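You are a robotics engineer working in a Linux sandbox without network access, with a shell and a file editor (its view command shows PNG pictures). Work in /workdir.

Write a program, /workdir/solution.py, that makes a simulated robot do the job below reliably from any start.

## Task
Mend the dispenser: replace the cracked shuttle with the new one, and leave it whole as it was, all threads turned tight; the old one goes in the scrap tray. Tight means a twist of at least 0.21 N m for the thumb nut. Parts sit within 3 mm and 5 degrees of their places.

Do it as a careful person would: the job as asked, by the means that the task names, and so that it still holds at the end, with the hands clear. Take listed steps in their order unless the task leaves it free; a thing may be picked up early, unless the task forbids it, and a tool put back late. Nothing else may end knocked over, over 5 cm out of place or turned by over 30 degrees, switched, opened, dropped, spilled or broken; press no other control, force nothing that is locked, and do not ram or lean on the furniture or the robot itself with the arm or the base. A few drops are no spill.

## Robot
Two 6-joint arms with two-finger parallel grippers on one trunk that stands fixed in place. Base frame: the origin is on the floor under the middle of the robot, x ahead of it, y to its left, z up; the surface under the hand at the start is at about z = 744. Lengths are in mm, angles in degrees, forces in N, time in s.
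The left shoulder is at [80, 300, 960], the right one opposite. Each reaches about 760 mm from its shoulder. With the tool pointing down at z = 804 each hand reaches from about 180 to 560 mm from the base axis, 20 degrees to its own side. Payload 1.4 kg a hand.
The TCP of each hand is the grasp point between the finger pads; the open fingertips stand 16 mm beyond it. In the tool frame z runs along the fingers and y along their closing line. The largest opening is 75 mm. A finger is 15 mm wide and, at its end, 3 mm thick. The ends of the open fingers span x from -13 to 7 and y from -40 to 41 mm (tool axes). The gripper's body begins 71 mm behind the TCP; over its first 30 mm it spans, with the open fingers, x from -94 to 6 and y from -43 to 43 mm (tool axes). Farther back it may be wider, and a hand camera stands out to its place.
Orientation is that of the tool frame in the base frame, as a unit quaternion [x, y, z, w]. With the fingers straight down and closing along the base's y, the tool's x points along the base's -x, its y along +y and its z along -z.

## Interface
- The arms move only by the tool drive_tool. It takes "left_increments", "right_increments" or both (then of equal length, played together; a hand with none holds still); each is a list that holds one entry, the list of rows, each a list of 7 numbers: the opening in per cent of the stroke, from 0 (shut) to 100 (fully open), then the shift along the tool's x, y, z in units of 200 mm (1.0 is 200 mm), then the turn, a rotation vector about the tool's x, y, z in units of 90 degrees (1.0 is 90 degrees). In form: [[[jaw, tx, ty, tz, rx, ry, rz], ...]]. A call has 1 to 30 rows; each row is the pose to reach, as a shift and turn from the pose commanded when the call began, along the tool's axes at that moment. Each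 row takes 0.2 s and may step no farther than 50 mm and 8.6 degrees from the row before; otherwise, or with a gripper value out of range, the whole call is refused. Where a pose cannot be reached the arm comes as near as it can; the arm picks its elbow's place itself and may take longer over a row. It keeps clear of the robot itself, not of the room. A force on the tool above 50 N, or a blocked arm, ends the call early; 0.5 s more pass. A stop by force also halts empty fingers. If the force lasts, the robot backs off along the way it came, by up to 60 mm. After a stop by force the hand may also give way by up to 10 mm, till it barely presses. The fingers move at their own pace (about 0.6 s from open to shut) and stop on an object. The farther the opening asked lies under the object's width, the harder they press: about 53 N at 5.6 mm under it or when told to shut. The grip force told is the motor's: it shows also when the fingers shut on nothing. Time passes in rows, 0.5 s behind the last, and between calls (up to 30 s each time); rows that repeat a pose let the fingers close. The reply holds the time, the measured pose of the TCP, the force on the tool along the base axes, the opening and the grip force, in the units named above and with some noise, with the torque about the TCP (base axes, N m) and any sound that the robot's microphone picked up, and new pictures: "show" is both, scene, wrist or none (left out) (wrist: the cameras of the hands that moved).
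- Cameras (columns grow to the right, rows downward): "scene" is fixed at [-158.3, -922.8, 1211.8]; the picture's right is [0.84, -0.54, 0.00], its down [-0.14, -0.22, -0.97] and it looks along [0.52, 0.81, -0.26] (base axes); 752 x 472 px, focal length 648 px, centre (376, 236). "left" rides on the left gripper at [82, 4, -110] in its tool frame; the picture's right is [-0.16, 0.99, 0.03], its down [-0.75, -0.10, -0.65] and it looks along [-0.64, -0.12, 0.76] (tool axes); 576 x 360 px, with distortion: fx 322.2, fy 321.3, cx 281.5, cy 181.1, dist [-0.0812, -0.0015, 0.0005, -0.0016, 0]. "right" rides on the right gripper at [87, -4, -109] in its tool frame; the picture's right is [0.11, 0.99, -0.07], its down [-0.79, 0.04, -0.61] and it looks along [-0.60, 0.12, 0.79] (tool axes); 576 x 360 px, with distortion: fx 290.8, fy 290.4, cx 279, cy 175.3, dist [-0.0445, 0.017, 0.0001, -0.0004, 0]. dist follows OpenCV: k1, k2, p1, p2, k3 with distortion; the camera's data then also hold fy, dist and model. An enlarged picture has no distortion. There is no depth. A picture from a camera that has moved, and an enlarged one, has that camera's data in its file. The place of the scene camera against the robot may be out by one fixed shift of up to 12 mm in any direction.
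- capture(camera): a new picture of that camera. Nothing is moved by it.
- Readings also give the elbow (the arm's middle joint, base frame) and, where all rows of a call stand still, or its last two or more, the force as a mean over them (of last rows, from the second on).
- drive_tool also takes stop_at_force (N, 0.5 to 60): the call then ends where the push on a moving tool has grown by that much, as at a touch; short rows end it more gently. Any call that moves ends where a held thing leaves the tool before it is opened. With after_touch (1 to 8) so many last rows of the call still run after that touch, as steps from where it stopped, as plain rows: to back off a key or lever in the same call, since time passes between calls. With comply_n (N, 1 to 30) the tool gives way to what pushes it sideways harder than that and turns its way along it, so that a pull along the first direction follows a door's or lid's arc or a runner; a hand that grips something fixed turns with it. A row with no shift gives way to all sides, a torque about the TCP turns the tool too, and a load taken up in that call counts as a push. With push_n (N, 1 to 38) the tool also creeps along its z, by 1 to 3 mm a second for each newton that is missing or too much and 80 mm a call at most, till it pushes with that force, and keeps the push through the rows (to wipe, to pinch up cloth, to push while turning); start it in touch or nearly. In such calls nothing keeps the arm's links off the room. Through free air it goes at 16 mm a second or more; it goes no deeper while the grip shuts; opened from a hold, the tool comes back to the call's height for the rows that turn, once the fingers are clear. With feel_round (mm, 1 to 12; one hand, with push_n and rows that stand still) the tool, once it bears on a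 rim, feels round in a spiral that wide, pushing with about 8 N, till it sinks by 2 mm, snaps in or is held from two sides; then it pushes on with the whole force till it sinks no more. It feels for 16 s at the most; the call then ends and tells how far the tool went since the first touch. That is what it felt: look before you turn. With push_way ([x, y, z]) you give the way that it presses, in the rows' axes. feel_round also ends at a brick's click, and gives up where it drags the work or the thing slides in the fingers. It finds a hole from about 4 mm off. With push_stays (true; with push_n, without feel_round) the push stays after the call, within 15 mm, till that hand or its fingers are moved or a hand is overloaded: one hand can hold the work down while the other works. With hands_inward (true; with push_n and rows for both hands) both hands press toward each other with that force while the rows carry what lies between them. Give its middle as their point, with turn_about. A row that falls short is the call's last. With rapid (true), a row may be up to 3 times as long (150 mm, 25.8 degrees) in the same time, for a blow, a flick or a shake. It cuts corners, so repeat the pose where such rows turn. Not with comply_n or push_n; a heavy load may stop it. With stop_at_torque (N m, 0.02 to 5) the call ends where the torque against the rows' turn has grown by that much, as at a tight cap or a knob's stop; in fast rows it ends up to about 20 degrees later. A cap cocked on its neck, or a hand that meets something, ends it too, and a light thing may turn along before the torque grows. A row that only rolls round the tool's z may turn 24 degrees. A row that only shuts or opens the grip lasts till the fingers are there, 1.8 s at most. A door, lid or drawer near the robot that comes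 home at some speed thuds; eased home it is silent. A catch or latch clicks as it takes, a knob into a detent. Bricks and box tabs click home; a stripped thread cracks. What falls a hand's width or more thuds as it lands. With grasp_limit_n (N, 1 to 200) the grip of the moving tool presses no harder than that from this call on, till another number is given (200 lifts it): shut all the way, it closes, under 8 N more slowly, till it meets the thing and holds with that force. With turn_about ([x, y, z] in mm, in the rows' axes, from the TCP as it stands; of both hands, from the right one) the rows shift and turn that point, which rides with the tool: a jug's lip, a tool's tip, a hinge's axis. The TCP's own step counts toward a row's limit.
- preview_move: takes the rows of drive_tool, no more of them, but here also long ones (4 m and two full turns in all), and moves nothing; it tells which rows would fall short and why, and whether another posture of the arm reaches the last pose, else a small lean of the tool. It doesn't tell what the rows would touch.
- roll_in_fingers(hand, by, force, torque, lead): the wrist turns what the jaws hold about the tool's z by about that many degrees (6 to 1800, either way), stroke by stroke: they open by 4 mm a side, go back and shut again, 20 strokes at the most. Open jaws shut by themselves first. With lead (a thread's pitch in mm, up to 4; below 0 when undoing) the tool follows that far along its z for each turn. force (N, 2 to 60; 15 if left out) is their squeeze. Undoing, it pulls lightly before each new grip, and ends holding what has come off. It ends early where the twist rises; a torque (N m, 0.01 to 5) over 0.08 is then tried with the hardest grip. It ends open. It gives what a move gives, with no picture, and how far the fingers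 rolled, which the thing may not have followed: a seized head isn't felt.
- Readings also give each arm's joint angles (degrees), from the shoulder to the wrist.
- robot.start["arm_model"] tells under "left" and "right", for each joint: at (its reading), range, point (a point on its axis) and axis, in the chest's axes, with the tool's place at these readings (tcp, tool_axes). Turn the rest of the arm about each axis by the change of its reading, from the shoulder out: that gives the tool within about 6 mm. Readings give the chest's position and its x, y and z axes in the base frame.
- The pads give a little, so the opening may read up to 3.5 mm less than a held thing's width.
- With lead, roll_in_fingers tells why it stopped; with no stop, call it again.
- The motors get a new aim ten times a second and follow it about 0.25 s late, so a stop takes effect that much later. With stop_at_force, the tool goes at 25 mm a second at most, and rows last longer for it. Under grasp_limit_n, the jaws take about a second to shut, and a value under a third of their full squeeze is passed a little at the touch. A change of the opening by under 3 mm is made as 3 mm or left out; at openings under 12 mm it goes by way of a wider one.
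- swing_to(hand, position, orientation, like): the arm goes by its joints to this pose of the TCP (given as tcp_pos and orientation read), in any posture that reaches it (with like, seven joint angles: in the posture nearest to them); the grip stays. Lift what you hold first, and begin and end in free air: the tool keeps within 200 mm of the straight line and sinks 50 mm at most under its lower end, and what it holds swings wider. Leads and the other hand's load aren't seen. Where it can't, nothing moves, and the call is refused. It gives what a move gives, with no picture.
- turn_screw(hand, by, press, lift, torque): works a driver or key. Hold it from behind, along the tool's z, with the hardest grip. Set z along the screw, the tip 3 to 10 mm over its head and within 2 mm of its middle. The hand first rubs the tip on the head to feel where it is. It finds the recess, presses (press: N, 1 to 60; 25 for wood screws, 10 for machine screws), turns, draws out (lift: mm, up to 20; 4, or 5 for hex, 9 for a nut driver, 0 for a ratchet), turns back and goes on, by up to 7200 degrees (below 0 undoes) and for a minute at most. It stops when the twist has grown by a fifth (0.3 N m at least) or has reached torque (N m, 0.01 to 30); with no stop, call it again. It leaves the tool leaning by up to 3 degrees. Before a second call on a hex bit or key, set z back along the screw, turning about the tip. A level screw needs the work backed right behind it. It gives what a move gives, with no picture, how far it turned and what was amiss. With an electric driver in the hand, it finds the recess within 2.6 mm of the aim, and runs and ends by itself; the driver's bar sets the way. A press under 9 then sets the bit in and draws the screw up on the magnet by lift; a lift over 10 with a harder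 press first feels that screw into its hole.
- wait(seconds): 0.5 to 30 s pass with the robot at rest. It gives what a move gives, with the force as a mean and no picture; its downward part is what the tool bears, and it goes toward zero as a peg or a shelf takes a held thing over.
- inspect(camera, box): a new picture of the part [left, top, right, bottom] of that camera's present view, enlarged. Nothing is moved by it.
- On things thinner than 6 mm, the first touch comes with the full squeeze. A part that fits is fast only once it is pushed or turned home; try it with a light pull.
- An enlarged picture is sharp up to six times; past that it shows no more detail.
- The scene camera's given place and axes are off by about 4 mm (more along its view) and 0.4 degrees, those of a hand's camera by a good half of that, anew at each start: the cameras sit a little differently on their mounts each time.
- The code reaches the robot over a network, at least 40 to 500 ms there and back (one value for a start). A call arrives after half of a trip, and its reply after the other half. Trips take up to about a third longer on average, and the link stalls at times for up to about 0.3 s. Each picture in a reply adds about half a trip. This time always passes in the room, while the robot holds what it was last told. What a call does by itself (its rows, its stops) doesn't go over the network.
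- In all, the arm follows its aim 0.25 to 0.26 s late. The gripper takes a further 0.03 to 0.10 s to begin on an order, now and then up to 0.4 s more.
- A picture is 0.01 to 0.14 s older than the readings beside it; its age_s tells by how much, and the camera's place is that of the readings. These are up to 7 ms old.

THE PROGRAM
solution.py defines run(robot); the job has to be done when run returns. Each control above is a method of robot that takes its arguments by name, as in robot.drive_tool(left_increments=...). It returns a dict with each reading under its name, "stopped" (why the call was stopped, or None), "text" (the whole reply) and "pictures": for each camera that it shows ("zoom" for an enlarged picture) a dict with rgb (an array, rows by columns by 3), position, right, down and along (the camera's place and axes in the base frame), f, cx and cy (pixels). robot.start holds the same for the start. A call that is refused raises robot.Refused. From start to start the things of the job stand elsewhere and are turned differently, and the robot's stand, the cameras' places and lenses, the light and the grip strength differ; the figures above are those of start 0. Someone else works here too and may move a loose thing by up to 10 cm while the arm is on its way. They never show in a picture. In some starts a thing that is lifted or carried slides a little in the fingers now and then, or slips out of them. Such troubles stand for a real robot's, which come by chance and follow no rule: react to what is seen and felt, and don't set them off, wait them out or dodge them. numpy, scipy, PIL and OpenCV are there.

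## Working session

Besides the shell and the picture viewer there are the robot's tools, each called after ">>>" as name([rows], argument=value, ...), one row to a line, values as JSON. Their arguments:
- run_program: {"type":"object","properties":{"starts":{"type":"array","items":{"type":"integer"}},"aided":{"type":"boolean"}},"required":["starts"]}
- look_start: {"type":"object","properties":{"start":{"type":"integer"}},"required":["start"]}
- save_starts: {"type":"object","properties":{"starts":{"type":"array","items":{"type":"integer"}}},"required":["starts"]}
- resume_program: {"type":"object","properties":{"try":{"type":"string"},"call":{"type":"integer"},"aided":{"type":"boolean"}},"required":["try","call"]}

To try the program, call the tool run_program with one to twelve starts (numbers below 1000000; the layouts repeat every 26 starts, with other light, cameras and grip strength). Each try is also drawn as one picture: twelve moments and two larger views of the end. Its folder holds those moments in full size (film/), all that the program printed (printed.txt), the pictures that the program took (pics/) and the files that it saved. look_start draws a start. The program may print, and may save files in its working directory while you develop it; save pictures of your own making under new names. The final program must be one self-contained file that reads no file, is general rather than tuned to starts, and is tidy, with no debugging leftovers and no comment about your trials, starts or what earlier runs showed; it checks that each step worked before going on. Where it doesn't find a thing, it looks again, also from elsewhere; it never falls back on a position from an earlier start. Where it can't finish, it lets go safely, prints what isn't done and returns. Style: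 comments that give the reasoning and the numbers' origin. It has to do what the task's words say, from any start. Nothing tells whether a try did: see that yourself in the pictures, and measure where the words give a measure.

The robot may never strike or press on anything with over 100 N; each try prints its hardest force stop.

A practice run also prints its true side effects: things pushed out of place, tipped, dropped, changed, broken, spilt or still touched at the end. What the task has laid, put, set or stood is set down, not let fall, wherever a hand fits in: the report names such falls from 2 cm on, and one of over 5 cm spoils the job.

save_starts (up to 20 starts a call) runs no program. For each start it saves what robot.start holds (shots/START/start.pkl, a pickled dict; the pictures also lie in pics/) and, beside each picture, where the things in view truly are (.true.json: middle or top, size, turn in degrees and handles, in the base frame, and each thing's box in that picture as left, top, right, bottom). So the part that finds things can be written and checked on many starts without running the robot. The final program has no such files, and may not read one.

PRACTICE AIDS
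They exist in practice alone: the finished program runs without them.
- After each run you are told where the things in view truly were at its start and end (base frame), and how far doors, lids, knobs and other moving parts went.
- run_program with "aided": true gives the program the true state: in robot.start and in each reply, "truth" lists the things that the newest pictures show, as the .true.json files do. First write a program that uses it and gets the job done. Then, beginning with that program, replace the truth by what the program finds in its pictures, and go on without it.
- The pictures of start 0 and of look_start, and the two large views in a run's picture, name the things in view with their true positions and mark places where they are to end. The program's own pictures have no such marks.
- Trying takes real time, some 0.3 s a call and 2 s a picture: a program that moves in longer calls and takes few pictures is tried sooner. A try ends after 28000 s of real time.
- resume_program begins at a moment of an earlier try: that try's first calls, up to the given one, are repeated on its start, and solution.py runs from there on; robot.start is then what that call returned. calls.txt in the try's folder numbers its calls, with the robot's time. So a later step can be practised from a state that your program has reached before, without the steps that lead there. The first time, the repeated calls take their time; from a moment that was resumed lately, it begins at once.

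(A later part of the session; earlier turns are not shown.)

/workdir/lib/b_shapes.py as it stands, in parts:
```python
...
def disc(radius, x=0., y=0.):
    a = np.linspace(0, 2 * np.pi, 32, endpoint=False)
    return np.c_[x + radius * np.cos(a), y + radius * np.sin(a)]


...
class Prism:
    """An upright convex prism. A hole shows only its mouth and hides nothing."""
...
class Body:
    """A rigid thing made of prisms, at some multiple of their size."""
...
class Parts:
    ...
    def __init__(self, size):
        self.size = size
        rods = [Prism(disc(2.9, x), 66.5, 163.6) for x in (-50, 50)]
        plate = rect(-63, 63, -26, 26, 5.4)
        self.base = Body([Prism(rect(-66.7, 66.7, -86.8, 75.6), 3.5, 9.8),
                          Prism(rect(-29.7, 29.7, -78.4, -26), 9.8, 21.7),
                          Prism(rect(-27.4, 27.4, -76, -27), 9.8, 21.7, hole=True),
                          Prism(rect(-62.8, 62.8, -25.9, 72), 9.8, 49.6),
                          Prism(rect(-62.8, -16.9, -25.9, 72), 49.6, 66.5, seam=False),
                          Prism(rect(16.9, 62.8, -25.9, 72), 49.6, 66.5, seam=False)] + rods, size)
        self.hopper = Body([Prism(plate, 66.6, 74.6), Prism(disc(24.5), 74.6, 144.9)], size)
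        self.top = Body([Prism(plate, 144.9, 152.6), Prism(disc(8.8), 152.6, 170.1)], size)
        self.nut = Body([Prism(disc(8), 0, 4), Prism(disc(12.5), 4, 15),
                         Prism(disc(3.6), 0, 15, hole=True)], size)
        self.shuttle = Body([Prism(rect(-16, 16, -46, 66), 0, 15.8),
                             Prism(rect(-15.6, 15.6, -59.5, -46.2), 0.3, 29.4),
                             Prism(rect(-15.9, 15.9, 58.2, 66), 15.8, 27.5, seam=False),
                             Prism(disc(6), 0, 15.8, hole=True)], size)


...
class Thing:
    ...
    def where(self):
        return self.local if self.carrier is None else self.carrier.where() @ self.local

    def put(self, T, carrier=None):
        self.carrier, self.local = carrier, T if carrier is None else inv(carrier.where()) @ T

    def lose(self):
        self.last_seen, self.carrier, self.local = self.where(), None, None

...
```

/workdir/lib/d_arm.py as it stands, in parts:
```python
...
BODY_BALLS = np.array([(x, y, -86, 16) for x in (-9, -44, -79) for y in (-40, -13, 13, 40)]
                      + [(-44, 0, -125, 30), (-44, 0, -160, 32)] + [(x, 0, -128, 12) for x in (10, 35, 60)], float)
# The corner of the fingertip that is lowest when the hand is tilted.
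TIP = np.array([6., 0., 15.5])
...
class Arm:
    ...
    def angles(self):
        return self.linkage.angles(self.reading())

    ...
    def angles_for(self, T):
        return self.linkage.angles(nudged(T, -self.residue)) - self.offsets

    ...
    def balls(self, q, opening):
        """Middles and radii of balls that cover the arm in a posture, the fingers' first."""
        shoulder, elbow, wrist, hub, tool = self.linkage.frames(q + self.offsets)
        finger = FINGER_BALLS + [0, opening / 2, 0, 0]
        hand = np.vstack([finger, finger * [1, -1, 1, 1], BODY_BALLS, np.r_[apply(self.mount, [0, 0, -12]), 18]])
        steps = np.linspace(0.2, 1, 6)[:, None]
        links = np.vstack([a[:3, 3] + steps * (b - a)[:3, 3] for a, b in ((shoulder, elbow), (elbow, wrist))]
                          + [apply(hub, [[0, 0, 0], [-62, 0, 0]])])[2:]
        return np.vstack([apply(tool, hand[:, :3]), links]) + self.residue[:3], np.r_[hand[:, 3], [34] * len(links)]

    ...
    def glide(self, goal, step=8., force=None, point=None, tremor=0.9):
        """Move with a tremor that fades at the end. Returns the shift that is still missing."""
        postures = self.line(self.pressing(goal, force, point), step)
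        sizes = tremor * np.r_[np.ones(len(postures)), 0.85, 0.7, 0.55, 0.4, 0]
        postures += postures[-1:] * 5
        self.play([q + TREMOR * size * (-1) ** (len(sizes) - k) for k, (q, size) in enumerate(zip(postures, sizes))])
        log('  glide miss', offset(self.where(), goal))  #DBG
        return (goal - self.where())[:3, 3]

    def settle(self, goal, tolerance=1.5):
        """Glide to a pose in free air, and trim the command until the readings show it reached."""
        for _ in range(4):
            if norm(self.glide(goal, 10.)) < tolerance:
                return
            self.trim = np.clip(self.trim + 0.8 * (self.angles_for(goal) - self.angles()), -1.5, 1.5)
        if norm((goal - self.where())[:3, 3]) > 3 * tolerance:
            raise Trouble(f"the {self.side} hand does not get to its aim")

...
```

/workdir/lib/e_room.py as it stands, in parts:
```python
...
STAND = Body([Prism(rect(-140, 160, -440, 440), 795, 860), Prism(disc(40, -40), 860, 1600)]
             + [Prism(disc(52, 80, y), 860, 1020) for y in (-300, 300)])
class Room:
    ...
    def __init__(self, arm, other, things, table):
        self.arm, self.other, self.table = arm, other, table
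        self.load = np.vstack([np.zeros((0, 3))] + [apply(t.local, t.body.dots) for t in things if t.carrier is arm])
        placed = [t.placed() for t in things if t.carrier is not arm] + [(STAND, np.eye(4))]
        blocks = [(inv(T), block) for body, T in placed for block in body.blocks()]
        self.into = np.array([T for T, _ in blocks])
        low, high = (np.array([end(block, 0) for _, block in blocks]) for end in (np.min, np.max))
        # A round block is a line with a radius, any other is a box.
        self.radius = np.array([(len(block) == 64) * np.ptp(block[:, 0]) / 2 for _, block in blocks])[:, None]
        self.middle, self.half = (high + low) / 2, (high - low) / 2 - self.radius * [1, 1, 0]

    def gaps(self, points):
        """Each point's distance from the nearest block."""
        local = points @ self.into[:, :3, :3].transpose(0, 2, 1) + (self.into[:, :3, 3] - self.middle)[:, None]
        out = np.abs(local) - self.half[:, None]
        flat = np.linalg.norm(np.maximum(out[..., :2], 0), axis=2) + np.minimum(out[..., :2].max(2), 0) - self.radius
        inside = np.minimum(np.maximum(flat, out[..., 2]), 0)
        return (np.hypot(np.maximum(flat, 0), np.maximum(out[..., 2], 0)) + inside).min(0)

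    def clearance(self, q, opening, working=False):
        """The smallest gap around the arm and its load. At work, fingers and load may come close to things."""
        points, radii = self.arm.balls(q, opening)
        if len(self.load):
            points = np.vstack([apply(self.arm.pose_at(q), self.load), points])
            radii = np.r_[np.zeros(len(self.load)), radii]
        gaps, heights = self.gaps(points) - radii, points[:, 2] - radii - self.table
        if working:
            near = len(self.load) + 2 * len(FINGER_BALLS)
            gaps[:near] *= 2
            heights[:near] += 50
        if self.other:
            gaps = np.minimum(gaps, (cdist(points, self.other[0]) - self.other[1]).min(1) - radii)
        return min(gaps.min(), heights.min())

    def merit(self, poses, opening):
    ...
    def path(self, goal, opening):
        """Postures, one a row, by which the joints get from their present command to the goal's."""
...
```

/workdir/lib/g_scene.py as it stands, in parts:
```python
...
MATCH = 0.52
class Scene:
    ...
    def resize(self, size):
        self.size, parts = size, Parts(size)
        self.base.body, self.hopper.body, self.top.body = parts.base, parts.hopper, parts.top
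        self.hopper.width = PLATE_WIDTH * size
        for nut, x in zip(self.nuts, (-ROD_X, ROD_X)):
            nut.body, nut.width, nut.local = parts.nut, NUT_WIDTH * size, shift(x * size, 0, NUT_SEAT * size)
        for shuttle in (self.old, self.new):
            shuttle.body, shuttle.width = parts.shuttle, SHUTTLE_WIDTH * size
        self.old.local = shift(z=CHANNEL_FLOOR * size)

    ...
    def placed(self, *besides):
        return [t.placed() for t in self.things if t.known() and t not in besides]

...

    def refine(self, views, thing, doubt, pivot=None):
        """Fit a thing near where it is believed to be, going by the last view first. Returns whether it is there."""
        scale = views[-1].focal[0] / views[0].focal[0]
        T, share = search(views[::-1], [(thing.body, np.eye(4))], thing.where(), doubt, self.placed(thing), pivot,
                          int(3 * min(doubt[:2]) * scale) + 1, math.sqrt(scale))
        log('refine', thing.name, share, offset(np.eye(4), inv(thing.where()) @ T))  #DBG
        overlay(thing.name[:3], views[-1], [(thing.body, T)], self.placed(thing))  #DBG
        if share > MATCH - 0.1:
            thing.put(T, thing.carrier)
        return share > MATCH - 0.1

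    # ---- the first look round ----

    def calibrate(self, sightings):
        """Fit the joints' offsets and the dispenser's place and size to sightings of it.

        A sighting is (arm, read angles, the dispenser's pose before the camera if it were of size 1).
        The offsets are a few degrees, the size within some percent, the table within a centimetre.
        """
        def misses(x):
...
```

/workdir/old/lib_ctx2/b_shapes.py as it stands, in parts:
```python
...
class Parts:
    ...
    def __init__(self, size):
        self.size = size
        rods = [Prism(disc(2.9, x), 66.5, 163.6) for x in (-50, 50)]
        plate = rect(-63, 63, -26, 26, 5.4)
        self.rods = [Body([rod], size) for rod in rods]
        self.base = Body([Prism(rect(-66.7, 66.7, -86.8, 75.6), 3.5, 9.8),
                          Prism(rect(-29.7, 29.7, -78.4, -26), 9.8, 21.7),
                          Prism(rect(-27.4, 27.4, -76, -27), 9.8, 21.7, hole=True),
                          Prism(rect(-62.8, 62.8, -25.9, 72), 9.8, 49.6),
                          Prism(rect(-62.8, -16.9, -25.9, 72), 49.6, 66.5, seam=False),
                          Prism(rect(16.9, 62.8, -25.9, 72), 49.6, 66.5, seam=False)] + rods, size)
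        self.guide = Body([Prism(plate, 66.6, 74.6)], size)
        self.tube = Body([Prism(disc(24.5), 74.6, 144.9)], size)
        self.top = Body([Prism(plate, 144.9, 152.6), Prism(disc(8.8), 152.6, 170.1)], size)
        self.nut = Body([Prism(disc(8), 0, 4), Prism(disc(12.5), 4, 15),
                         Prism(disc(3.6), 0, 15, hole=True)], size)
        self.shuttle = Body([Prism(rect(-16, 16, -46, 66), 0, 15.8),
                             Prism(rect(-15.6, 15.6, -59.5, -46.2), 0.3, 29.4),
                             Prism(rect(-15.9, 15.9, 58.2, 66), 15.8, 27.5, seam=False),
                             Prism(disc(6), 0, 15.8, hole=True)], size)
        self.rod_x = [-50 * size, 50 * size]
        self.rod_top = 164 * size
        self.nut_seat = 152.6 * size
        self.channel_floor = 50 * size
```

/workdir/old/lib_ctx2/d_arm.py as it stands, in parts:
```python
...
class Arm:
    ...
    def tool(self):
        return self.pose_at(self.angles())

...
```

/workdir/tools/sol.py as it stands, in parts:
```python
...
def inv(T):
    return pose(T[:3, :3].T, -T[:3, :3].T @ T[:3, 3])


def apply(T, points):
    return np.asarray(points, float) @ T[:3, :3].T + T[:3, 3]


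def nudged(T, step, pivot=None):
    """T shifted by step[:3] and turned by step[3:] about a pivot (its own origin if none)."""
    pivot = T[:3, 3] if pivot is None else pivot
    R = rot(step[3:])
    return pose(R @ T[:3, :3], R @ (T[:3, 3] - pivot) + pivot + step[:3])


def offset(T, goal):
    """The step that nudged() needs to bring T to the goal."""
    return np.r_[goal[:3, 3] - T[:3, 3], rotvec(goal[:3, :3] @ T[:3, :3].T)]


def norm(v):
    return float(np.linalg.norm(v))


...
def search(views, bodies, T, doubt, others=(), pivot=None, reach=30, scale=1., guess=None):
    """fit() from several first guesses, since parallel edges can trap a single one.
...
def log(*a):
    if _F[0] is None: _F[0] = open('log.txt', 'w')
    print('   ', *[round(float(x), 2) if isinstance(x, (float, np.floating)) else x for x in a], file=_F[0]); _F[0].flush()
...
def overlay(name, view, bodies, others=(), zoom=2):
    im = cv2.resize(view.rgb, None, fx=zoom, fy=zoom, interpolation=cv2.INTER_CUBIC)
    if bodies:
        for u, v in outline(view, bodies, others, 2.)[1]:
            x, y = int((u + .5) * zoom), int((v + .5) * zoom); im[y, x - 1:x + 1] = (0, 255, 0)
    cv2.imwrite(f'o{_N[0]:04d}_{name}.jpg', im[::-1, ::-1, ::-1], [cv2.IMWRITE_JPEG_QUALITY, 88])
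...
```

```bash
cd /workdir && cat lib/debug.py src/dev.py tools/build.py tools/mock.py tools/st.sh tools/tr.sh tools/track.py tools/show.py; ls runs | tail -20; ls runs/020* | head -40
```

```text
import pickle, time, io, traceback
np.set_printoptions(precision=2, suppress=True, linewidth=220)
_F = [None]; _N = [0]; _T0 = time.time()
def log(*a):
    if _F[0] is None: _F[0] = open('log.txt', 'w')
    print('   ', *[round(float(x), 2) if isinstance(x, (float, np.floating)) else x for x in a], file=_F[0]); _F[0].flush()
_REC = []
def record(control, arguments, reply):
    _N[0] += 1
    _REC.append((control, arguments, {k: v for k, v in reply.items() if k != 'pictures'}))
    if control in ('capture', 'inspect'):
        log(f"\b\b\b\b#{_N[0]} {control[:3]} {arguments['camera']}".replace('\b', '')); return
    side = 'right' if 'right_increments' in arguments or arguments.get('hand') == 'right' else 'left'
    a = ' '.join(f"{k}={v}" if 'incr' not in k else f"{len(v[0])}r" for k, v in arguments.items() if k not in ('position', 'orientation', 'hand'))
    extra = ' | '.join(l for l in reply['text'].split('\n') if not l.startswith(('left_', 'right_', 'chest', 'head', 'time')) and 'joints allow' not in l)
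    g = lambda k: str(reply.get(side + '_' + k, '')).replace(' ', '')
    log(f"#{_N[0]} {control[:5]} {side[0].upper()} {a} t{reply['time_s']} p{g('tcp_pos')} F{g('mean force') or g('ft_force')} M{g('ft_torque')} w{g('gripper_width')} g{g('grip_force')} {extra}")
_VIEWS = {}
def keep_view(view): _VIEWS[_N[0]] = view
def dump():
    pickle.dump(_REC, open('rec.pkl', 'wb'))
    pickle.dump({n: {a: (cv2.imencode('.png', b)[1] if a in ('rgb', 'clear') else b) for a, b in v.__dict__.items() if a not in ('tone', 'edges')} for n, v in _VIEWS.items()}, open('views.pkl', 'wb'))
def overlay(name, view, bodies, others=(), zoom=2):
    im = cv2.resize(view.rgb, None, fx=zoom, fy=zoom, interpolation=cv2.INTER_CUBIC)
    if bodies:
        for u, v in outline(view, bodies, others, 2.)[1]:
            x, y = int((u + .5) * zoom), int((v + .5) * zoom); im[y, x - 1:x + 1] = (0, 255, 0)
    cv2.imwrite(f'o{_N[0]:04d}_{name}.jpg', im[::-1, ::-1, ::-1], [cv2.IMWRITE_JPEG_QUALITY, 88])
def truth_pose(th):
    d = {t['name']: t for t in th if 'centre' in t}; b = d['dispenser base']
    k = (sum(b['size']) + d['top plate']['size'][0]) / (134 + 163 + 164 + 126)
    c = d['top plate']['centre']
    return upright([c[0], c[1], b['foot_top_z'][0]], b['yaw']), k
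def truly(link, *names):
    if 'truth' in link.start:
        r = link.call('capture', camera='scene')
        log('TRUTH', [(t['name'], t['centre'], t['yaw'], t['tilt']) for t in r['truth'] if t['name'] in names and 'centre' in t])

def checkpoint(job, name):
    link = job.link; robot, start, state = link.robot, link.start, link.state
    link.robot = None; link.state = {k: v for k, v in state.items() if k != 'pictures'}
    class P(pickle.Pickler):
        def persistent_id(s, o): return o.__name__ if isinstance(o, type) and globals().get(o.__name__) is o and o.__module__ == Link.__module__ else None
    with open(f'ck_{name}.pkl', 'wb') as f: P(f).dump((_N[0], job))
    link.robot, link.state = robot, state; log('CHECKPOINT', name, 'call', _N[0], 'real', time.time() - _T0)
def restore(robot, path):
    class U(pickle.Unpickler):
        def persistent_load(s, n): return globals()[n]
    _N[0], job = U(open(path, 'rb')).load(); job.link.robot = robot
    if 'left_tcp_pos' in robot.start: job.link.state = robot.start
    return job
import os
CFG = dict(only=None, ck=None)
def run(robot):
    try:
        job = restore(robot, CFG['ck']) if CFG['ck'] else Job(robot)
        steps = list(enumerate(job.steps())); first = getattr(job, 'done', 0)
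        for i, (name, step) in steps[first:]:
            if CFG['only'] is not None and i not in CFG['only']: continue
            log('STEP', i, name)
            if not job.attempt(name, step):
                job.give_up(); print('Not done', name); return
            job.done = i + 1; checkpoint(job, str(i)); job.kept = None
        job.fold(); print('Done; size', round(job.size, 3), 'real', round(time.time() - _T0))
    except Exception:
        log(traceback.format_exc()); print('crash', traceback.format_exc()[-400:])
    finally: dump()
import sys,glob,re
# build.py final | build.py dev [extra files]
mode=sys.argv[1]; files=sorted(glob.glob('/workdir/lib/[0a-z]_*.py'))
parts=[open(f).read().strip('\n') for f in files]
if mode=='final':
    parts=['\n'.join(l for l in p.split('\n') if '#DBG' not in l) for p in parts]
else:
    parts+= [open('/workdir/lib/debug.py').read()]+[open(f).read() for f in sys.argv[2:]]
out='\n\n\n'.join(parts)+'\n'
out=out.replace('"""\n\n\nimport','"""\n\nimport')
open('/workdir/solution.py' if mode!='mod' else '/workdir/tools/sol.py','w').write(out)
import sys,time,traceback; sys.path.insert(0,'/workdir/tools')
from ck import *
import truth
class Mock:
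    class Refused(Exception): pass
    def __init__(s,job): s.job=job; s.t=0; s.calls=0; s.state=dict(job.link.state); s.cmd={a.side:a.commanded for a in job.arms}; s.low=[99,None]; s.slack=99
    def put(s,side,T):
        s.cmd[side]=T; s.state=dict(s.state); s.state[side+'_tcp_pos']=T[:3,3].tolist(); s.state[side+'_orientation']=Rotation.from_matrix(T[:3,:3]).as_quat().tolist()
        s.state.update(stopped=None,text='',time_s=s.t)
    def drive_tool(s,**k):
        side='left' if 'left_increments' in k else 'right'; rows=np.array(k[side+'_increments'][0]); T0=s.cmd[side]; P=np.eye(4); f=3 if k.get('rapid') else 1
        arm=s.job.arms[side=='right']
        assert 1<=len(rows)<=30
        for r in rows:
            Q=pose(rot(r[4:]*90),r[1:4]*200); d=offset(P,Q); P=Q
            assert norm(d[:3])<=50*f and norm(d[3:])<=8.6*f and 0<=r[0]<=100,(d,r[0])
            s.slack=min(s.slack,arm.linkage.slack(arm.linkage.angles(T0@Q)))
        s.t+=0.2*len(rows)+0.8; s.calls+=1; s.put(side,T0@P)
        w=rows[-1,0]*.75
        if w==0:
            held=[t for t in s.job.things if t.carrier is arm]; w=held[0].width-3 if held else 24
        s.state[side+'_gripper_width']=w
        if 'stop_at_torque' in k: s.state['stopped']='torque'
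        return s.state
    def swing_to(s,hand,position,orientation,like):
        s.put(hand,pose(Rotation.from_quat(orientation).as_matrix(),position)); return s.state
sol.record=lambda *a:None
PICS=[0]
def pic(*a): PICS[0]+=1
Arm.holds=lambda s,w:s.opening==0
Scene.picture=pic
def look(s,arm,*e): pic(); e and pic(); return [None]
Scene.look=look; Scene.refine=lambda *a:True; Scene.note=lambda *a:True
NutHand.twist=lambda s:0.1
class F:
    def __init__(s,n): s.start=pickle.load(open(f'/workdir/shots/{n}/start.pkl','rb'))
def make(n):
    fs=sorted(glob.glob(f'/workdir/runs/*_start{n}/ck_0.pkl'))
    j=Job(F(n)); th=truth.things(n)
    for f in glob.glob(f'/workdir/runs/01[5-9]_start{n}/rec.pkl'):
        for x in pickle.load(open(f,'rb'))[:30]: th+=[t for t in x[2].get('truth',[]) if 'centre' in t]
    T,k=truth_pose(th); d={t['name']:t for t in th}
    for m in (n+26,n+52):
        if glob.glob(f'/workdir/shots/{m}'):
            for t in truth.things(m): d.setdefault(t['name'],t)
    j.resize(k); j.base.put(T); j.table=T[2,3]
    j.new.put(upright([*d['shuttle']['centre'][:2],j.table],d['shuttle']['yaw'])@shift(y=-3.25*k))
    t=d['scrap tray']; j.tray.body=tray_body(t['size'][0]/2-1.5,t['size'][1]/2-1.5,t['size'][2]); j.tray.put(upright([*t['centre'][:2],j.table],t['yaw']))
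    if fs: o=load(fs[-1]); j.table_room,j.back_room=CELL*cv2.distanceTransform(binary_fill_holes(o.table_room>0).astype(np.uint8),cv2.DIST_L2,3),o.back_room
    else:
        m=np.zeros(MAP.shape[:2],np.uint8); P=np.vstack([apply(S,b.starts)[:,1::-1] for b,S in j.placed()])
        cv2.fillConvexPoly(m,cv2.convexHull(((P-MAP[0,0,::-1])/CELL).astype(np.int32)),1); m=cv2.dilate(m,np.ones((61,61)))
        j.table_room=CELL*cv2.distanceTransform(m,cv2.DIST_L2,3); j.back_room=np.full(m.shape,200.)
    for a in j.arms:
        a.commanded=shift(-60,0,max(0,1000-a.commanded[2,3]))@a.commanded@pose(about(1,-10))
    j.link.robot=r=Mock(j)
    for a in j.arms: r.put(a.side,a.commanded)
    j.link.state=r.state
    return j
if __name__=='__main__':
    NOTES=[]
    def lg(*a):
        if a[0] in('PLAN',): NOTES.append(f"P{a[1]:.2f}{a[2][0]}{a[4]:.0f}"+('r' if a[-1] else ''))
        if a[0]=='EXCHANGE': NOTES.append(f"X{a[1]:.2f}{a[2][0]}{a[3]}")
        if a[0]=='NUTHAND' and len(NOTES)<3: NOTES.append(f"N{a[1][0]}{a[2]}/{a[4]-a[3]:.0f}")
        if a[0]=='path' and a[2]<min(a[3],8)-.01: NOTES.append(f"gap{a[2]:.0f}/{a[3]:.0f}")
    sol.log=lg
    for n in map(int,sys.argv[1:]):
        NOTES.clear(); t0=time.time(); PICS[0]=0
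        try: j=make(n)
        except KeyError as e: print(n,'missing',e); continue
        try:
            for name,step in j.steps()[1:]: step()
            j.fold(); res='ok'
        except Trouble as e: res=f'TROUBLE {name}: {e} @'+' '.join(f.name for f in traceback.extract_tb(e.__traceback__)[1:])
        except Exception: res=traceback.format_exc()[-700:]
        r=j.link.robot
        print(n,res,f'sim {r.t:.0f}s calls {r.calls} pics {PICS[0]} cpu {time.time()-t0:.0f} slack {r.slack:.0f}',*NOTES,flush=True)
#!/bin/bash
# st.sh run step [extra-exclude] [width]
awk -v a="STEP $2 " -v b="CHECKPOINT $2 " 'index($0,a){p=1} index($0,b){p=0} p' runs/$1/log.txt | grep -vE "path|cap |ins |glide miss|${3:-zzz}" | sed -E 's/(left|right) joints allow[^|]*//; s/rapid=True//; s/M\[[^]]*\]//; s/drive //; s/ +/ /g; s/\[ /[/g' | cut -c1-${4:-130}
#!/bin/bash
# tr.sh run lines-before lines-after [nth]
grep -vE "path|cap |ins " runs/$1/log.txt | sed -E 's/(left|right) joints allow[^|]*//; s/rapid=True//; s/M\[[^]]*\]//; s/drive //; s/ +/ /g; s/\[ /[/g' | grep -m${4:-1} -B$2 -A$3 TROUBLE | tail -$(($2+$3+1)) | cut -c1-140
import pickle,sys,numpy as np
run,name=sys.argv[1:3]; lo,hi=(map(int,sys.argv[3:5]) if len(sys.argv)>3 else (0,9999))
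rec=pickle.load(open(f'/workdir/runs/{run}/rec.pkl','rb')); last=None
for i,(c,a,r) in enumerate(rec):
    if not lo<=i+1<=hi or c not in('capture','inspect'): continue
    th=[(*map(int,t['centre']),int(t['yaw']),t['tilt']) for t in r.get('truth',[]) if t['name'] in name.split(',') and 'centre' in t]
    if th and th!=last: print(i+1,*th); last=th
import sys; sys.path.insert(0,'/workdir/tools')
import pickle,cv2,numpy as np
run=sys.argv[1]; V=pickle.load(open(f'/workdir/runs/{run}/views.pkl','rb')); ims=[]
for n in map(int,sys.argv[4:]):
    im=cv2.resize(cv2.imdecode(V[n]['rgb'],-1),(576,360))[::-1,::-1,::-1].copy(); cv2.putText(im,str(n),(5,20),0,.7,(0,255,0),2); ims.append(im)
cols,scale=int(sys.argv[2]),float(sys.argv[3])
while len(ims)%cols: ims.append(0*ims[0])
cv2.imwrite('/tmp/v.png',cv2.resize(np.vstack([np.hstack(ims[i:i+cols]) for i in range(0,len(ims),cols)]),None,fx=scale,fy=scale,interpolation=cv2.INTER_AREA))
018_start7
019_start12
019_start18
019_start20
019_start22
019_start25
019_start5
020_start105
020_start106
020_start107
020_start108
020_start109
020_start110
020_start112
020_start113
020_start114
020_start115
020_start116
020_start117
021_start108
runs/020_start105:
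calls.txt
ck_0.pkl
ck_1.pkl
ck_2.pkl
ck_3.pkl
ck_4.pkl
ck_5.pkl
ck_6.pkl
ck_7.pkl
film
film.png
log.txt
o0039_thu.jpg
o0044_thu.jpg
o0049_thu.jpg
o0054_thu.jpg
o0060_thu.jpg
o0068_thu.jpg
o0074_thu.jpg
o0076_thu.jpg
o0081_thu.jpg
o0086_thu.jpg
o0091_thu.jpg
o0097_thu.jpg
o0105_thu.jpg
o0111_thu.jpg
o0113_cra.jpg
o0116_cra.jpg
o0134_hop.jpg
o0144_cra.jpg
o0147_cra.jpg
o0147_scr.jpg
o0155_cra.jpg
o0157_new.jpg
o0160_new.jpg
o0164_new.jpg
o0178_new.jpg
o0182_new.jpg
o0190_new.jpg
```

View /workdir/runs/020_start105/film.png

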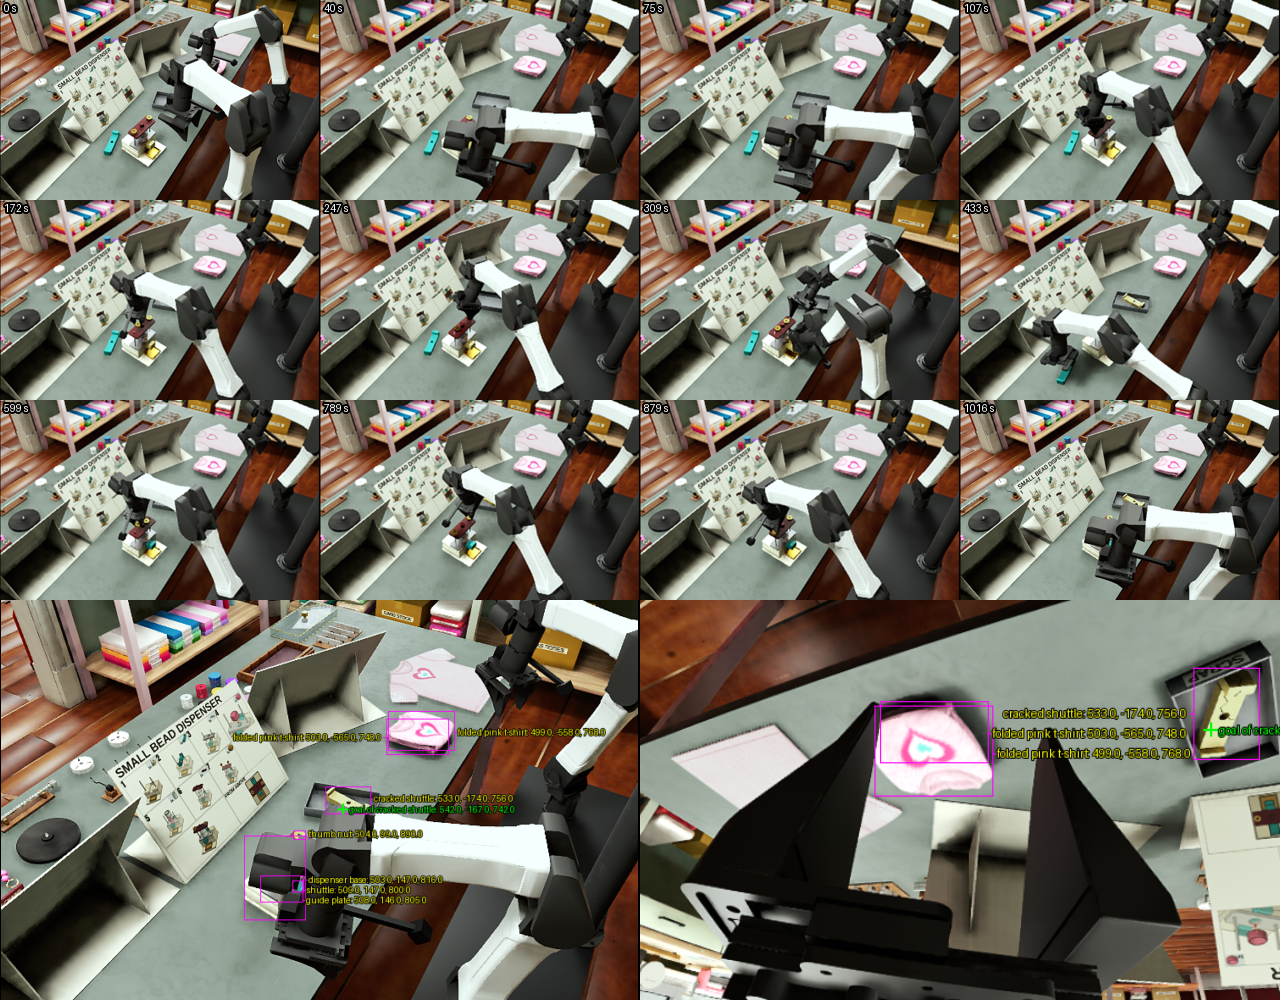

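```bash
cd /workdir && bash tools/tr.sh 020_start110 14 3; echo; bash tools/tr.sh 020_start112 14 3; cat runs/020_start110/printed.txt | tail -20
```

```text
 look left 0.85 res [1.02 -0.14 0.39 -0.24 1.19 0.12] moved [1.05 0.12]
 refine thumb nut 0.83 [-0.84 2.1 0.09 0.17 -0.06 -0. ]
 #231 L 1r t529.4 p[518.7,120.4,926.0] F[5.1,-1.3,1.2] w37.1 g0.1 
 #232 L 7r t531.6 p[518.1,119.4,905.5] F[0.0,-0.8,-0.2] w37.1 g0.1 
 glide miss [0.37 -0.66 0.06 -0.11 0.01 0.15]
 look left 0.8 res [-0.57 -1.1 -0.19 -0.11 1.19 -0.19] moved [2.44 0.18]
 refine thumb nut 0.89 [0.03 -0.07 0.09 0.04 -0.22 0. ]
 #234 L 6r t534.3 p[519.1,119.6,904.4] F[-6.6,3.5,-1.6] w37.1 g0.0 
 glide miss [0.93 0.1 -1.16 -0.09 -0.18 0.03]
 #235 L 1r t535.6 p[519.3,120.6,904.2] F[-3.15,0.8,-0.14] w22.4 g53.7 
 #236 L 2r t536.8 p[517.4,121.6,924.2] F[-2.0,0.4,-1.2] w22.4 g54.1 
 #237 L 1r t537.9 p[509.1,138.2,928.9] F[7.8,-4.0,1.7] w23.7 g0.0 
 #238 L 7r t539.0 p[507.1,137.2,928.1] F[-2.3,1.2,-0.7] w0.0 g40.4 stopped in row 1 (left hand): the held thing left the tool; the commanded
 #239 swing L like=[18.8, 32.6, 0.0, 75.2, 47.4, 82.8, -13.9] t540.0 p[507.3,137.1,928.2] F[2.1,-0.5,0.2] w0.0 g41.1 heard: thud
 TROUBLE putting back the first nut the left arm stopped: stopped in row 1 (left hand): the held thing left the tool; the commanded pose is 
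 #240 L 2r t541.5 p[507.3,137.1,928.1] F[0.6,0.5,0.0] w40.0 g0.0 
 #241 L 2r t542.7 p[507.4,138.0,945.8] F[1.5,-0.1,-0.8] w40.0 g0.1 
 NUTHAND left 25 -99.1 60.9

 twist -0.07
 #64 L 2r t143.0 p[431.6,226.0,929.2] F[-9.7,4.4,-8.4] w24.7 g59.3 
 PULL 5.6 1.01
 #65 L 21r t148.2 p[432.2,225.4,928.6] F[-6.2,4.4,1.1] w24.7 g59.0 
 twist -0.14
 #66 L 2r t149.1 p[431.5,225.7,929.6] F[-1.5,2.4,-4.3] w24.6 g59.2 
 PULL 6.05 1.07
 #67 L 21r t154.3 p[431.9,225.2,929.7] F[-7.1,4.4,0.2] w24.6 g58.7 
 twist -0.11
 #68 L 2r t155.3 p[429.9,225.7,938.8] F[-0.8,0.5,-1.8] w24.6 g59.0 
 PULL 6.49 9.13
 #69 L 1r t156.1 p[428.4,226.7,946.7] F[-2.2,1.4,-2.0] w24.6 g59.5 
 #70 L 12r t158.2 p[402.6,215.9,945.9] F[0.0,-0.8,0.0] w0.0 g42.3 heard: thud, thud | stopped in row 6 (left hand): the held thing left the 
 #71 swing L like=[14.8, 15.4, 0.0, 93.9, 59.6, 100.8, 35.3] t158.9 p[402.6,215.9,945.9] F[0.1,-0.6,-0.1] w0.0 g41.9 
 TROUBLE taking off the first nut the left arm stopped: stopped in row 6 (left hand): the held thing left the tool; the commanded pose is no
 #72 L 2r t160.1 p[402.5,215.7,945.9] F[-0.3,-0.05,-0.3] w40.0 g0.0 
 NUTHAND left 25 -89.26 70.74
 #73 L 5r t161.8 p[284.6,252.4,1002.3] F[3.9,-2.1,3.3] w75.0 g0.1 
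Trouble in putting back the first nut: the left arm stopped: stopped in row 1 (left hand): the held thing left the tool; the commanded pose is now the measured one.
Trouble in putting back the first nut: the left arm can't reach [780. 161. 926.].
Trouble in putting back the first nut: the left arm can't reach [780. 161. 926.].
Trouble in putting back the first nut: the left arm can't reach [780. 161. 926.].
Trouble in putting back the first nut: the left arm can't reach [780. 161. 926.].
Not done putting back the first nut
```

```bash
cd /workdir && cat tools/wr.py; python3 tools/wr.py runs/020_start{105,106,107,109,113,114,115,117} 2>&1 | cut -c1-260
```

```text
import pickle,sys,re,numpy as np
for run in sys.argv[1:]:
    rec=pickle.load(open(f'{run}/rec.pkl','rb')); out=[]; on=False; ref={}
    for l in open(f'{run}/log.txt'):
        on|='STEP 7' in l
        if not on: continue
        m=re.match(r'\s*#(\d+) (\w+)',l); w=l.split()
        if m and m[2]=='cap':
            th=[t for t in rec[int(m[1])-1][2].get('truth',[]) if 'centre' in t]; b=[t for t in th if t['name']=='top plate']
            if b:
                a=np.radians(b[0]['yaw']); s=''
                for t in th:
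                    if t['name']=='thumb nut':
                        k='AB'[int((np.array(t['centre'])-b[0]['centre'])[:2]@[np.cos(a),np.sin(a)]<0)]; y=t['yaw']-b[0]['yaw']
                        d=(ref.get(k,y)-y+60)%360-60; ref[k]=y
                        if abs(d)>1: s+=f'{k}{d:.0f}'
                if s: out.append(f'({s})')
        if w[0]=='WRING': out.append(('' if w[1]=='True' else '~')+f'{float(w[2]):.0f}'+{'0.1':'','0.33':'*'}.get(w[3],'a'))
    if out: print(run[-3:],*out)
105 ~149 (A149) ~150 (B151) ~150 (A151) ~149 (B149) 112 (B-3A111) 9 (B9) ~24* (A25) 19* (B19) 0* 1* 0* 1*
106 ~140 (A139) ~123 (B124) 128 (A128) 92 (B87) ~26* (A25) ~26* (B26) 1* ~26* (B26) 1* ~26* (B25) 0a 4a
107 ~130 (A130) ~148 (B148) ~129 (A131) 20 (B20) 16 (A16) 11 (B11) ~25* (A24) 7* (B7) 3* (A3) 1* 1* 1*
109 ~149 (A149) ~149 (B148) ~149 (A150) 73 (B74) 95 (A96) 2 (B2) ~25* (A25) 1* ~25* (A25) 0* ~24* (A24) -0* 1a 0a
113 ~149 (A148) ~149 (B150) ~149 (A149) ~149 (B147) 2 (A2) 11 (B11) 5* (A5) ~25* (B24) 2* 3* (B4) 2* 1*
114 ~149 (A148) ~150 (B151) 97 (A99) 11 (B10) 24* (A23) 21* (B21) 1* 3*
115 ~139 (A141) ~129 (B129) 116 (A115) 67 (B67) 6* (A5) ~25* (B24) 1* ~25* (B17) 1* 1* 1* 1*
117 ~139 (A140) ~149 (B149) 118 (A117) ~149 (B148) 1 (A-2) 12 (B12) 2* ~26* (B26) 1* ~25* (B25) 1* ~25* (B25) 0a 1a
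```

```bash
mkdir -p /workdir/tools && cat > /workdir/tools/seesaw.py <<'EOF'
import numpy as np,sys
from scipy.optimize import minimize
rng=np.random.default_rng(0)
ring=24*np.cos(np.linspace(0,2*np.pi,12,endpoint=False)); boss=7*np.cos(np.linspace(0,2*np.pi,4,endpoint=False))
class M:
    def __init__(s):
        s.cn=rng.uniform(30,70); s.ct=(rng.uniform(85,115)-s.cn)/2; s.p=-400+rng.normal(0,110,2); s.n=0; s.bias=rng.normal(-0.02,0.015); s.peak=0; s.x=np.zeros(2)
    def F(s):
        X=np.r_[50+boss,-50+boss,ring]; sg=np.r_[-np.ones(8),np.ones(12)]; off=np.r_[[s.p[0]]*4,[s.p[1]]*4,np.zeros(12)]; k=np.r_[[.25/s.cn]*8,[1/12/s.ct]*12]
        A=np.c_[sg,sg*X/50]; x=s.x
        for i in range(200):
            d=A@x+off; on=d>0; g=A.T@(k*d*on)-[1e-4,0]
            if np.abs(g).max()<1e-6: break
            st=-np.linalg.solve(A.T@(A*(k*on)[:,None])+1e-6*np.eye(2),g); E=lambda x:(k*np.maximum(A@x+off,0)**2).sum()/2-1e-4*x[0]
            t=1
            while E(x+t*st)>E(x) and t>1e-6: t/=2
            x=x+t*st
        s.x=x; f=k*np.maximum(A@x+off,0); return np.array([f[:4].sum(),f[4:8].sum()])
    def wring(s,i,tw,ang,late):
        s.n+=1; th=tw+s.bias+rng.normal(0,0.015); p0=s.p[i]; th=max(th,.02)
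        def f(a): s.p[i]=p0+a; return s.F()[i]
        if f(0)>th: return abs(rng.normal(1,1))
        if f(ang)<th: s.peak=max(s.peak,s.F().max()); return np.inf
        lo,hi=0,ang
        for _ in range(9):
            m=(lo+hi)/2
            if f(m)>th: hi=m
            else: lo=m
        f(min(ang,hi+late)); s.peak=max(s.peak,s.F().max()); return s.p[i]-p0+rng.normal(0,1.5)
    def ease(s,i,a):
        s.n+=1; s.hard=max(getattr(s,'hard',0),s.F()[i]); s.p[i]-=a
def old(m):
    for _ in range(8):
        if max([m.wring(i,.1,150,2) for i in (0,1)])<1e3: break
def ruleA(m,back=40,long=35):
    i=0
    while m.wring(i,.1,150,2)>1e3: i=1-i
    for _ in range(8):
        d=m.wring(1-i,.1,150,2)
        if 4<d<long: return
        if d<=4: i=1-i; m.ease(i,back); m.wring(i,.1,150,2)
        else: m.ease(i,back); i=1-i; m.wring(i,.1,150,2)
def ruleB(m,back=45,long=35):
    # ease the one that stopped first, snug it again, and see how far the other then goes
    i=0
    while m.wring(i,.1,150,2)>1e3: i=1-i
    for k in range(8):
        d=m.wring(1-i,.1,150,2)
        if 4<d<long: return
        if d<=4: i=1-i
        m.ease(i,back); m.wring(i,.1,150,2)
def ruleC(m,back=40,short=6):
    # both snug; whichever already withstands twice that is eased
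    for k in range(8):
        old(m)
        d=[m.wring(i,.18,8,1) for i in (0,1)]
        if (d[0]<short)==(d[1]<short): return
        i=int(np.argmin(d)); m.ease(i,back); m.wring(1-i,.1,150,2)
def ruleD(m,back=30,long=30):
    i=0;last=np.inf
    for k in range(30):
        d=m.wring(i,.1,150,2)
        if last<1e3 and d>long: m.ease(1-i,back); last=np.inf; continue
        if last>long and d<4: m.ease(i,back); d=np.inf
        elif last<1e3 and d<long: return
        last=d;i=1-i
def ruleE(m,back=30,long=25):
    # two short strokes running mean level
    i=0;last=np.inf
    for k in range(30):
        d=m.wring(i,.1,150,2)
        if max(d,last)<long: return
        if d<4: m.ease(i,back); d=np.inf if 0 else d
        last=d;i=1-i
def finish(m):
    for r in range(4):
        if max([m.wring(i,.33,27,1) for i in (0,1)])<1e3: return True
    return False
if __name__=='__main__':
  for name,rule in [('old',old),('A',ruleA),('B',ruleB),('C',ruleC),('D',ruleD),('E30',ruleE),('E40',lambda m:ruleE(m,40)),('E20',lambda m:ruleE(m,20))]:
    R=[]
    for t in range(150):
        m=M(); rule(m); ok=finish(m); F=m.F(); R.append((ok,F.min(),F.max(),m.n,getattr(m,'hard',0),abs(m.p[0]-m.p[1])))
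    R=np.array(R,float); print(name,'ok',R[:,0].mean().round(2),'min',np.percentile(R[:,1],[0,5,50]).round(2),'max',np.percentile(R[:,2],[50,95,100]).round(2),'n',R[:,3].mean().round(1),R[:,3].max(),'hard',R[:,4].max().round(2),'diff',np.percentile(R[:,5],[50,95]).round())
EOF
cd /workdir && time python3 tools/seesaw.py
```

```text
old ok 0.99 min [0.26 0.28 0.31] max [0.44 0.58 0.63] n 11.7 18.0 hard 0.0 diff [ 51. 138.]
A ok 1.0 min [0.27 0.29 0.32] max [0.36 0.46 0.53] n 16.5 36.0 hard 0.32 diff [14. 62.]
B ok 0.99 min [0.25 0.29 0.32] max [0.39 0.47 0.57] n 14.5 34.0 hard 0.32 diff [27. 63.]
C ok 0.99 min [0.13 0.28 0.32] max [0.36 0.41 0.55] n 30.8 58.0 hard 0.36 diff [21. 43.]
D ok 1.0 min [0.23 0.28 0.32] max [0.35 0.42 0.49] n 14.9 23.0 hard 0.32 diff [11. 43.]
E30 ok 1.0 min [0.27 0.29 0.32] max [0.35 0.41 0.62] n 15.3 22.0 hard 0.32 diff [12. 39.]
E40 ok 1.0 min [0.27 0.29 0.32] max [0.36 0.43 0.47] n 15.5 21.0 hard 0.3 diff [20. 46.]
E20 ok 1.0 min [0.27 0.29 0.32] max [0.37 0.49 0.59] n 14.6 24.0 hard 0.32 diff [21. 73.]
real	0m10.307s
user	0m10.373s
sys	0m0.040s
```

```bash
cd /workdir && cp -r lib /tmp/lib_c5 && python3 - <<'EOF'
import re
def sub(f,a,b,n=1):
    s=open(f).read(); assert s.count(a)>=1,(f,a); assert n!=1 or s.count(a)==1,(f,a,s.count(a)); open(f,'w').write(s.replace(a,b))
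open('tools/ed.py','w').write('''def sub(f,a,b,n=1):
    f='/workdir/lib/'+f; s=open(f).read(); assert s.count(a)==n,(f,a,s.count(a)); open(f,'w').write(s.replace(a,b))
def between(f,a,b,new):
    f='/workdir/lib/'+f; s=open(f).read(); assert s.count(a)==1,(f,a,s.count(a)); i=s.index(a); j=s.index(b,i+1) if b else len(s); open(f,'w').write(s[:i]+new+s[j:])
''')
EOF
python3 - <<'EOF'
import sys; sys.path.insert(0,'/workdir/tools')
from ed import *
# ---- arm
sub('d_arm.py','''        sizes = tremor * np.r_[np.ones(len(postures)), 0.85, 0.7, 0.55, 0.4, 0]
        postures += postures[-1:] * 5
''','''        fading = np.arange(tremor, 0.35 * min(tremor, 1), -0.15 * min(tremor, 1))[1:]
        sizes = np.r_[[tremor] * len(postures), fading, 0]
        postures += postures[-1:] * (len(fading) + 1)
''')
sub('d_arm.py','''        for _ in range(4):
            if norm(self.glide(goal, 10.)) < tolerance:
                return
            self.trim = np.clip(self.trim + 0.8 * (self.angles_for(goal) - self.angles()), -1.5, 1.5)
''','''        for tremor in (0.9, 0.9, 1.15, 1.3):
            if norm(self.glide(goal, 10., tremor=tremor)) < tolerance:
                return
            self.trim = np.clip(self.trim + 0.65 * (self.angles_for(goal) - self.angles()), -1.5, 1.5)
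''')
# ---- room
sub('e_room.py','''        placed = [t.placed() for t in things if t.carrier is not arm] + [(STAND, np.eye(4))]
''','''        placed = [(STAND, np.eye(4))] + [t.placed() for t in things if t.carrier is not arm]
''')
sub('e_room.py','''    def gaps(self, points):
        """Each point's distance from the nearest block."""
''','''    def gaps(self, points, blocks=None):
        """Each point's distance from the nearest block, or from the nearest of the first so many."""
''')
sub('e_room.py','''+ inside).min(0)''','''+ inside)[:blocks].min(0)''')
sub('e_room.py','''        return min(gaps.min(), heights.min())
''','''        # The robot won't let a camera come near its beam, and it judges that by the readings alone.
        read = apply(self.arm.linkage.tool(q) @ self.arm.mount, [CAMERA_BALL[:3]])
        return min(gaps.min(), heights.min(), 2 * (self.gaps(read, 1)[0] - CAMERA_BALL[3] - 8))
''')
sub('d_arm.py','''# The corner of the fingertip''','''CAMERA_BALL = np.array([0., 0., -12., 18.])  # in the camera's own axes
# The corner of the fingertip''')
sub('d_arm.py','''        hand = np.vstack([finger, finger * [1, -1, 1, 1], BODY_BALLS, np.r_[apply(self.mount, [0, 0, -12]), 18]])
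''','''        camera = np.r_[apply(self.mount, CAMERA_BALL[:3]), CAMERA_BALL[3]]
        hand = np.vstack([finger, finger * [1, -1, 1, 1], BODY_BALLS, camera])
''')
# ---- shapes
sub('b_shapes.py','''        self.hopper = Body([Prism(plate, 66.6, 74.6), Prism(disc(24.5), 74.6, 144.9)], size)
        self.top = Body([Prism(plate, 144.9, 152.6), Prism(disc(8.8), 152.6, 170.1)], size)
''','''        self.guide = Body([Prism(plate, 66.6, 74.6)], size)
        self.top = Body([Prism(plate, 144.9, 152.6), Prism(disc(8.8), 152.6, 170.1),
                         Prism(disc(24.5), 74.6, 144.9)], size)
''')
sub('b_shapes.py','''    def lose(self):''','''    @contextlib.contextmanager
    def supposed(self, T):
        """For planning: believe for a while that the thing is at T."""
        believed = self.carrier, self.local
        self.put(T)
        try:
            yield
        finally:
            self.carrier, self.local = believed

    def lose(self):''')
sub('g_scene.py','parts.base, parts.hopper, parts.top','parts.base, parts.guide, parts.top')
between('g_scene.py','    def refine(self','    # ---- the first look','''    def refine(self, views, thing, doubt, pivot=None):
        """Fit a thing near where it is believed to be, going by the last view first. Returns whether it is there.

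        A thing that may have swung about a pivot is tried at several angles about its most doubtful axis.
        """
        scale, place, found = views[-1].focal[0] / views[0].focal[0], thing.where(), []
        swing = np.r_[0, 0, 0, max(doubt[3:]) * place[:3, np.argmax(doubt[3:])]]
        for part in (0,) if pivot is None else (0, 0.8, -0.8, 1.6, -1.6):
            T, share = search(views[::-1], [(thing.body, np.eye(4))], place, doubt, self.placed(thing), pivot,
                              int(3 * min(doubt[:2]) * scale) + 1, math.sqrt(scale), nudged(place, part * swing, pivot))
            found.append((share - 0.03 * abs(part), T))
        share, T = max(found, key=lambda entry: entry[0])
        log('refine', thing.name, share, offset(np.eye(4), inv(place) @ T))  #DBG
        overlay(thing.name[:3], views[-1], [(thing.body, T)], self.placed(thing))  #DBG
        if share > MATCH - 0.1:
            thing.put(T, thing.carrier)
        return share > MATCH - 0.1

''')
EOF
cat tools/ck.py | head -30; cat tools/gap.py
```

```text
import sys,pickle,glob; sys.path.insert(0,'/workdir/tools')
import sol
from sol import *
sol.log=lambda *a: print('   ', *[round(float(x), 2) if isinstance(x, (float, np.floating)) else x for x in a]) if VERB[0] else None
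VERB=[True]
def load(run,i=0):
    path=glob.glob(f'/workdir/runs/{run}/ck_{i}.pkl')[0] if not run.endswith('.pkl') else run
    class U(pickle.Unpickler):
        def persistent_load(s,n): return getattr(sol,n)
    return U(open(path,'rb')).load()[1]
def tile(ims,cols,out,scale=1.):
    ims=[cv2.resize(i,None,fx=scale,fy=scale,interpolation=cv2.INTER_AREA) for i in ims]
    while len(ims)%cols: ims.append(0*ims[0])
    cv2.imwrite(out,np.vstack([np.hstack(ims[i:i+cols]) for i in range(0,len(ims),cols)])[...,::-1])
def drawn(view,bodies,others=(),zoom=1):
    im=cv2.resize(view.rgb,None,fx=zoom,fy=zoom,interpolation=cv2.INTER_CUBIC)
    for u,v in outline(view,bodies,others,3.)[1]:
        x,y=int((u+.5)*zoom),int((v+.5)*zoom); im[y,x]=(0,255,0)
    return im[::-1,::-1].copy()

def views_of(run):
    out={}
    for n,d in pickle.load(open(glob.glob(f'/workdir/runs/{run}/views.pkl')[0] if not run.endswith('.pkl') else run,'rb')).items():
        v=View.__new__(View); v.__dict__.update(d); v.rgb=cv2.imdecode(d['rgb'],-1); v.clear=cv2.imdecode(d['clear'],-1)
        v.tone=16*np.sqrt(cv2.GaussianBlur(v.rgb.astype(np.float32),(0,0),0.6)+10); out[n]=v
    return out
import pickle,sys,re,numpy as np
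for run in sys.argv[1:]:
    rec=pickle.load(open(f'{run}/rec.pkl','rb')); out=[]; z0=None; cur=None; w0=0
    for l in open(f'{run}/log.txt'):
        m=re.match(r'\s*#(\d+) (\w+)',l); w=l.split()
        if m and m[2]=='cap':
            th={t['name']:t for t in rec[int(m[1])-1][2].get('truth',[]) if 'centre' in t}
            if 'guide plate' in th:
                g=th['guide plate']; z0=z0 or g['centre'][2]; cur=f"[{g['centre'][2]-z0:.0f}/{g['tilt']}°]"
            else: cur='[?]'
        if w and w[0]=='LIFT': w0=w[1]; s=w[3]
        if w and w[0]=='GAP': out.append(f'w{w0} s{s} G{w[1]}{cur}')
        if w and w[0]=='ENTER': out.append(f'E{w[3]}')
        if w[:3]==['refine','new','shuttle'] and cur and cur[1] not in '0?-' and out and out[-1][0]=='E': out.append(cur)
    if out: print(run[-3:],*out)
```

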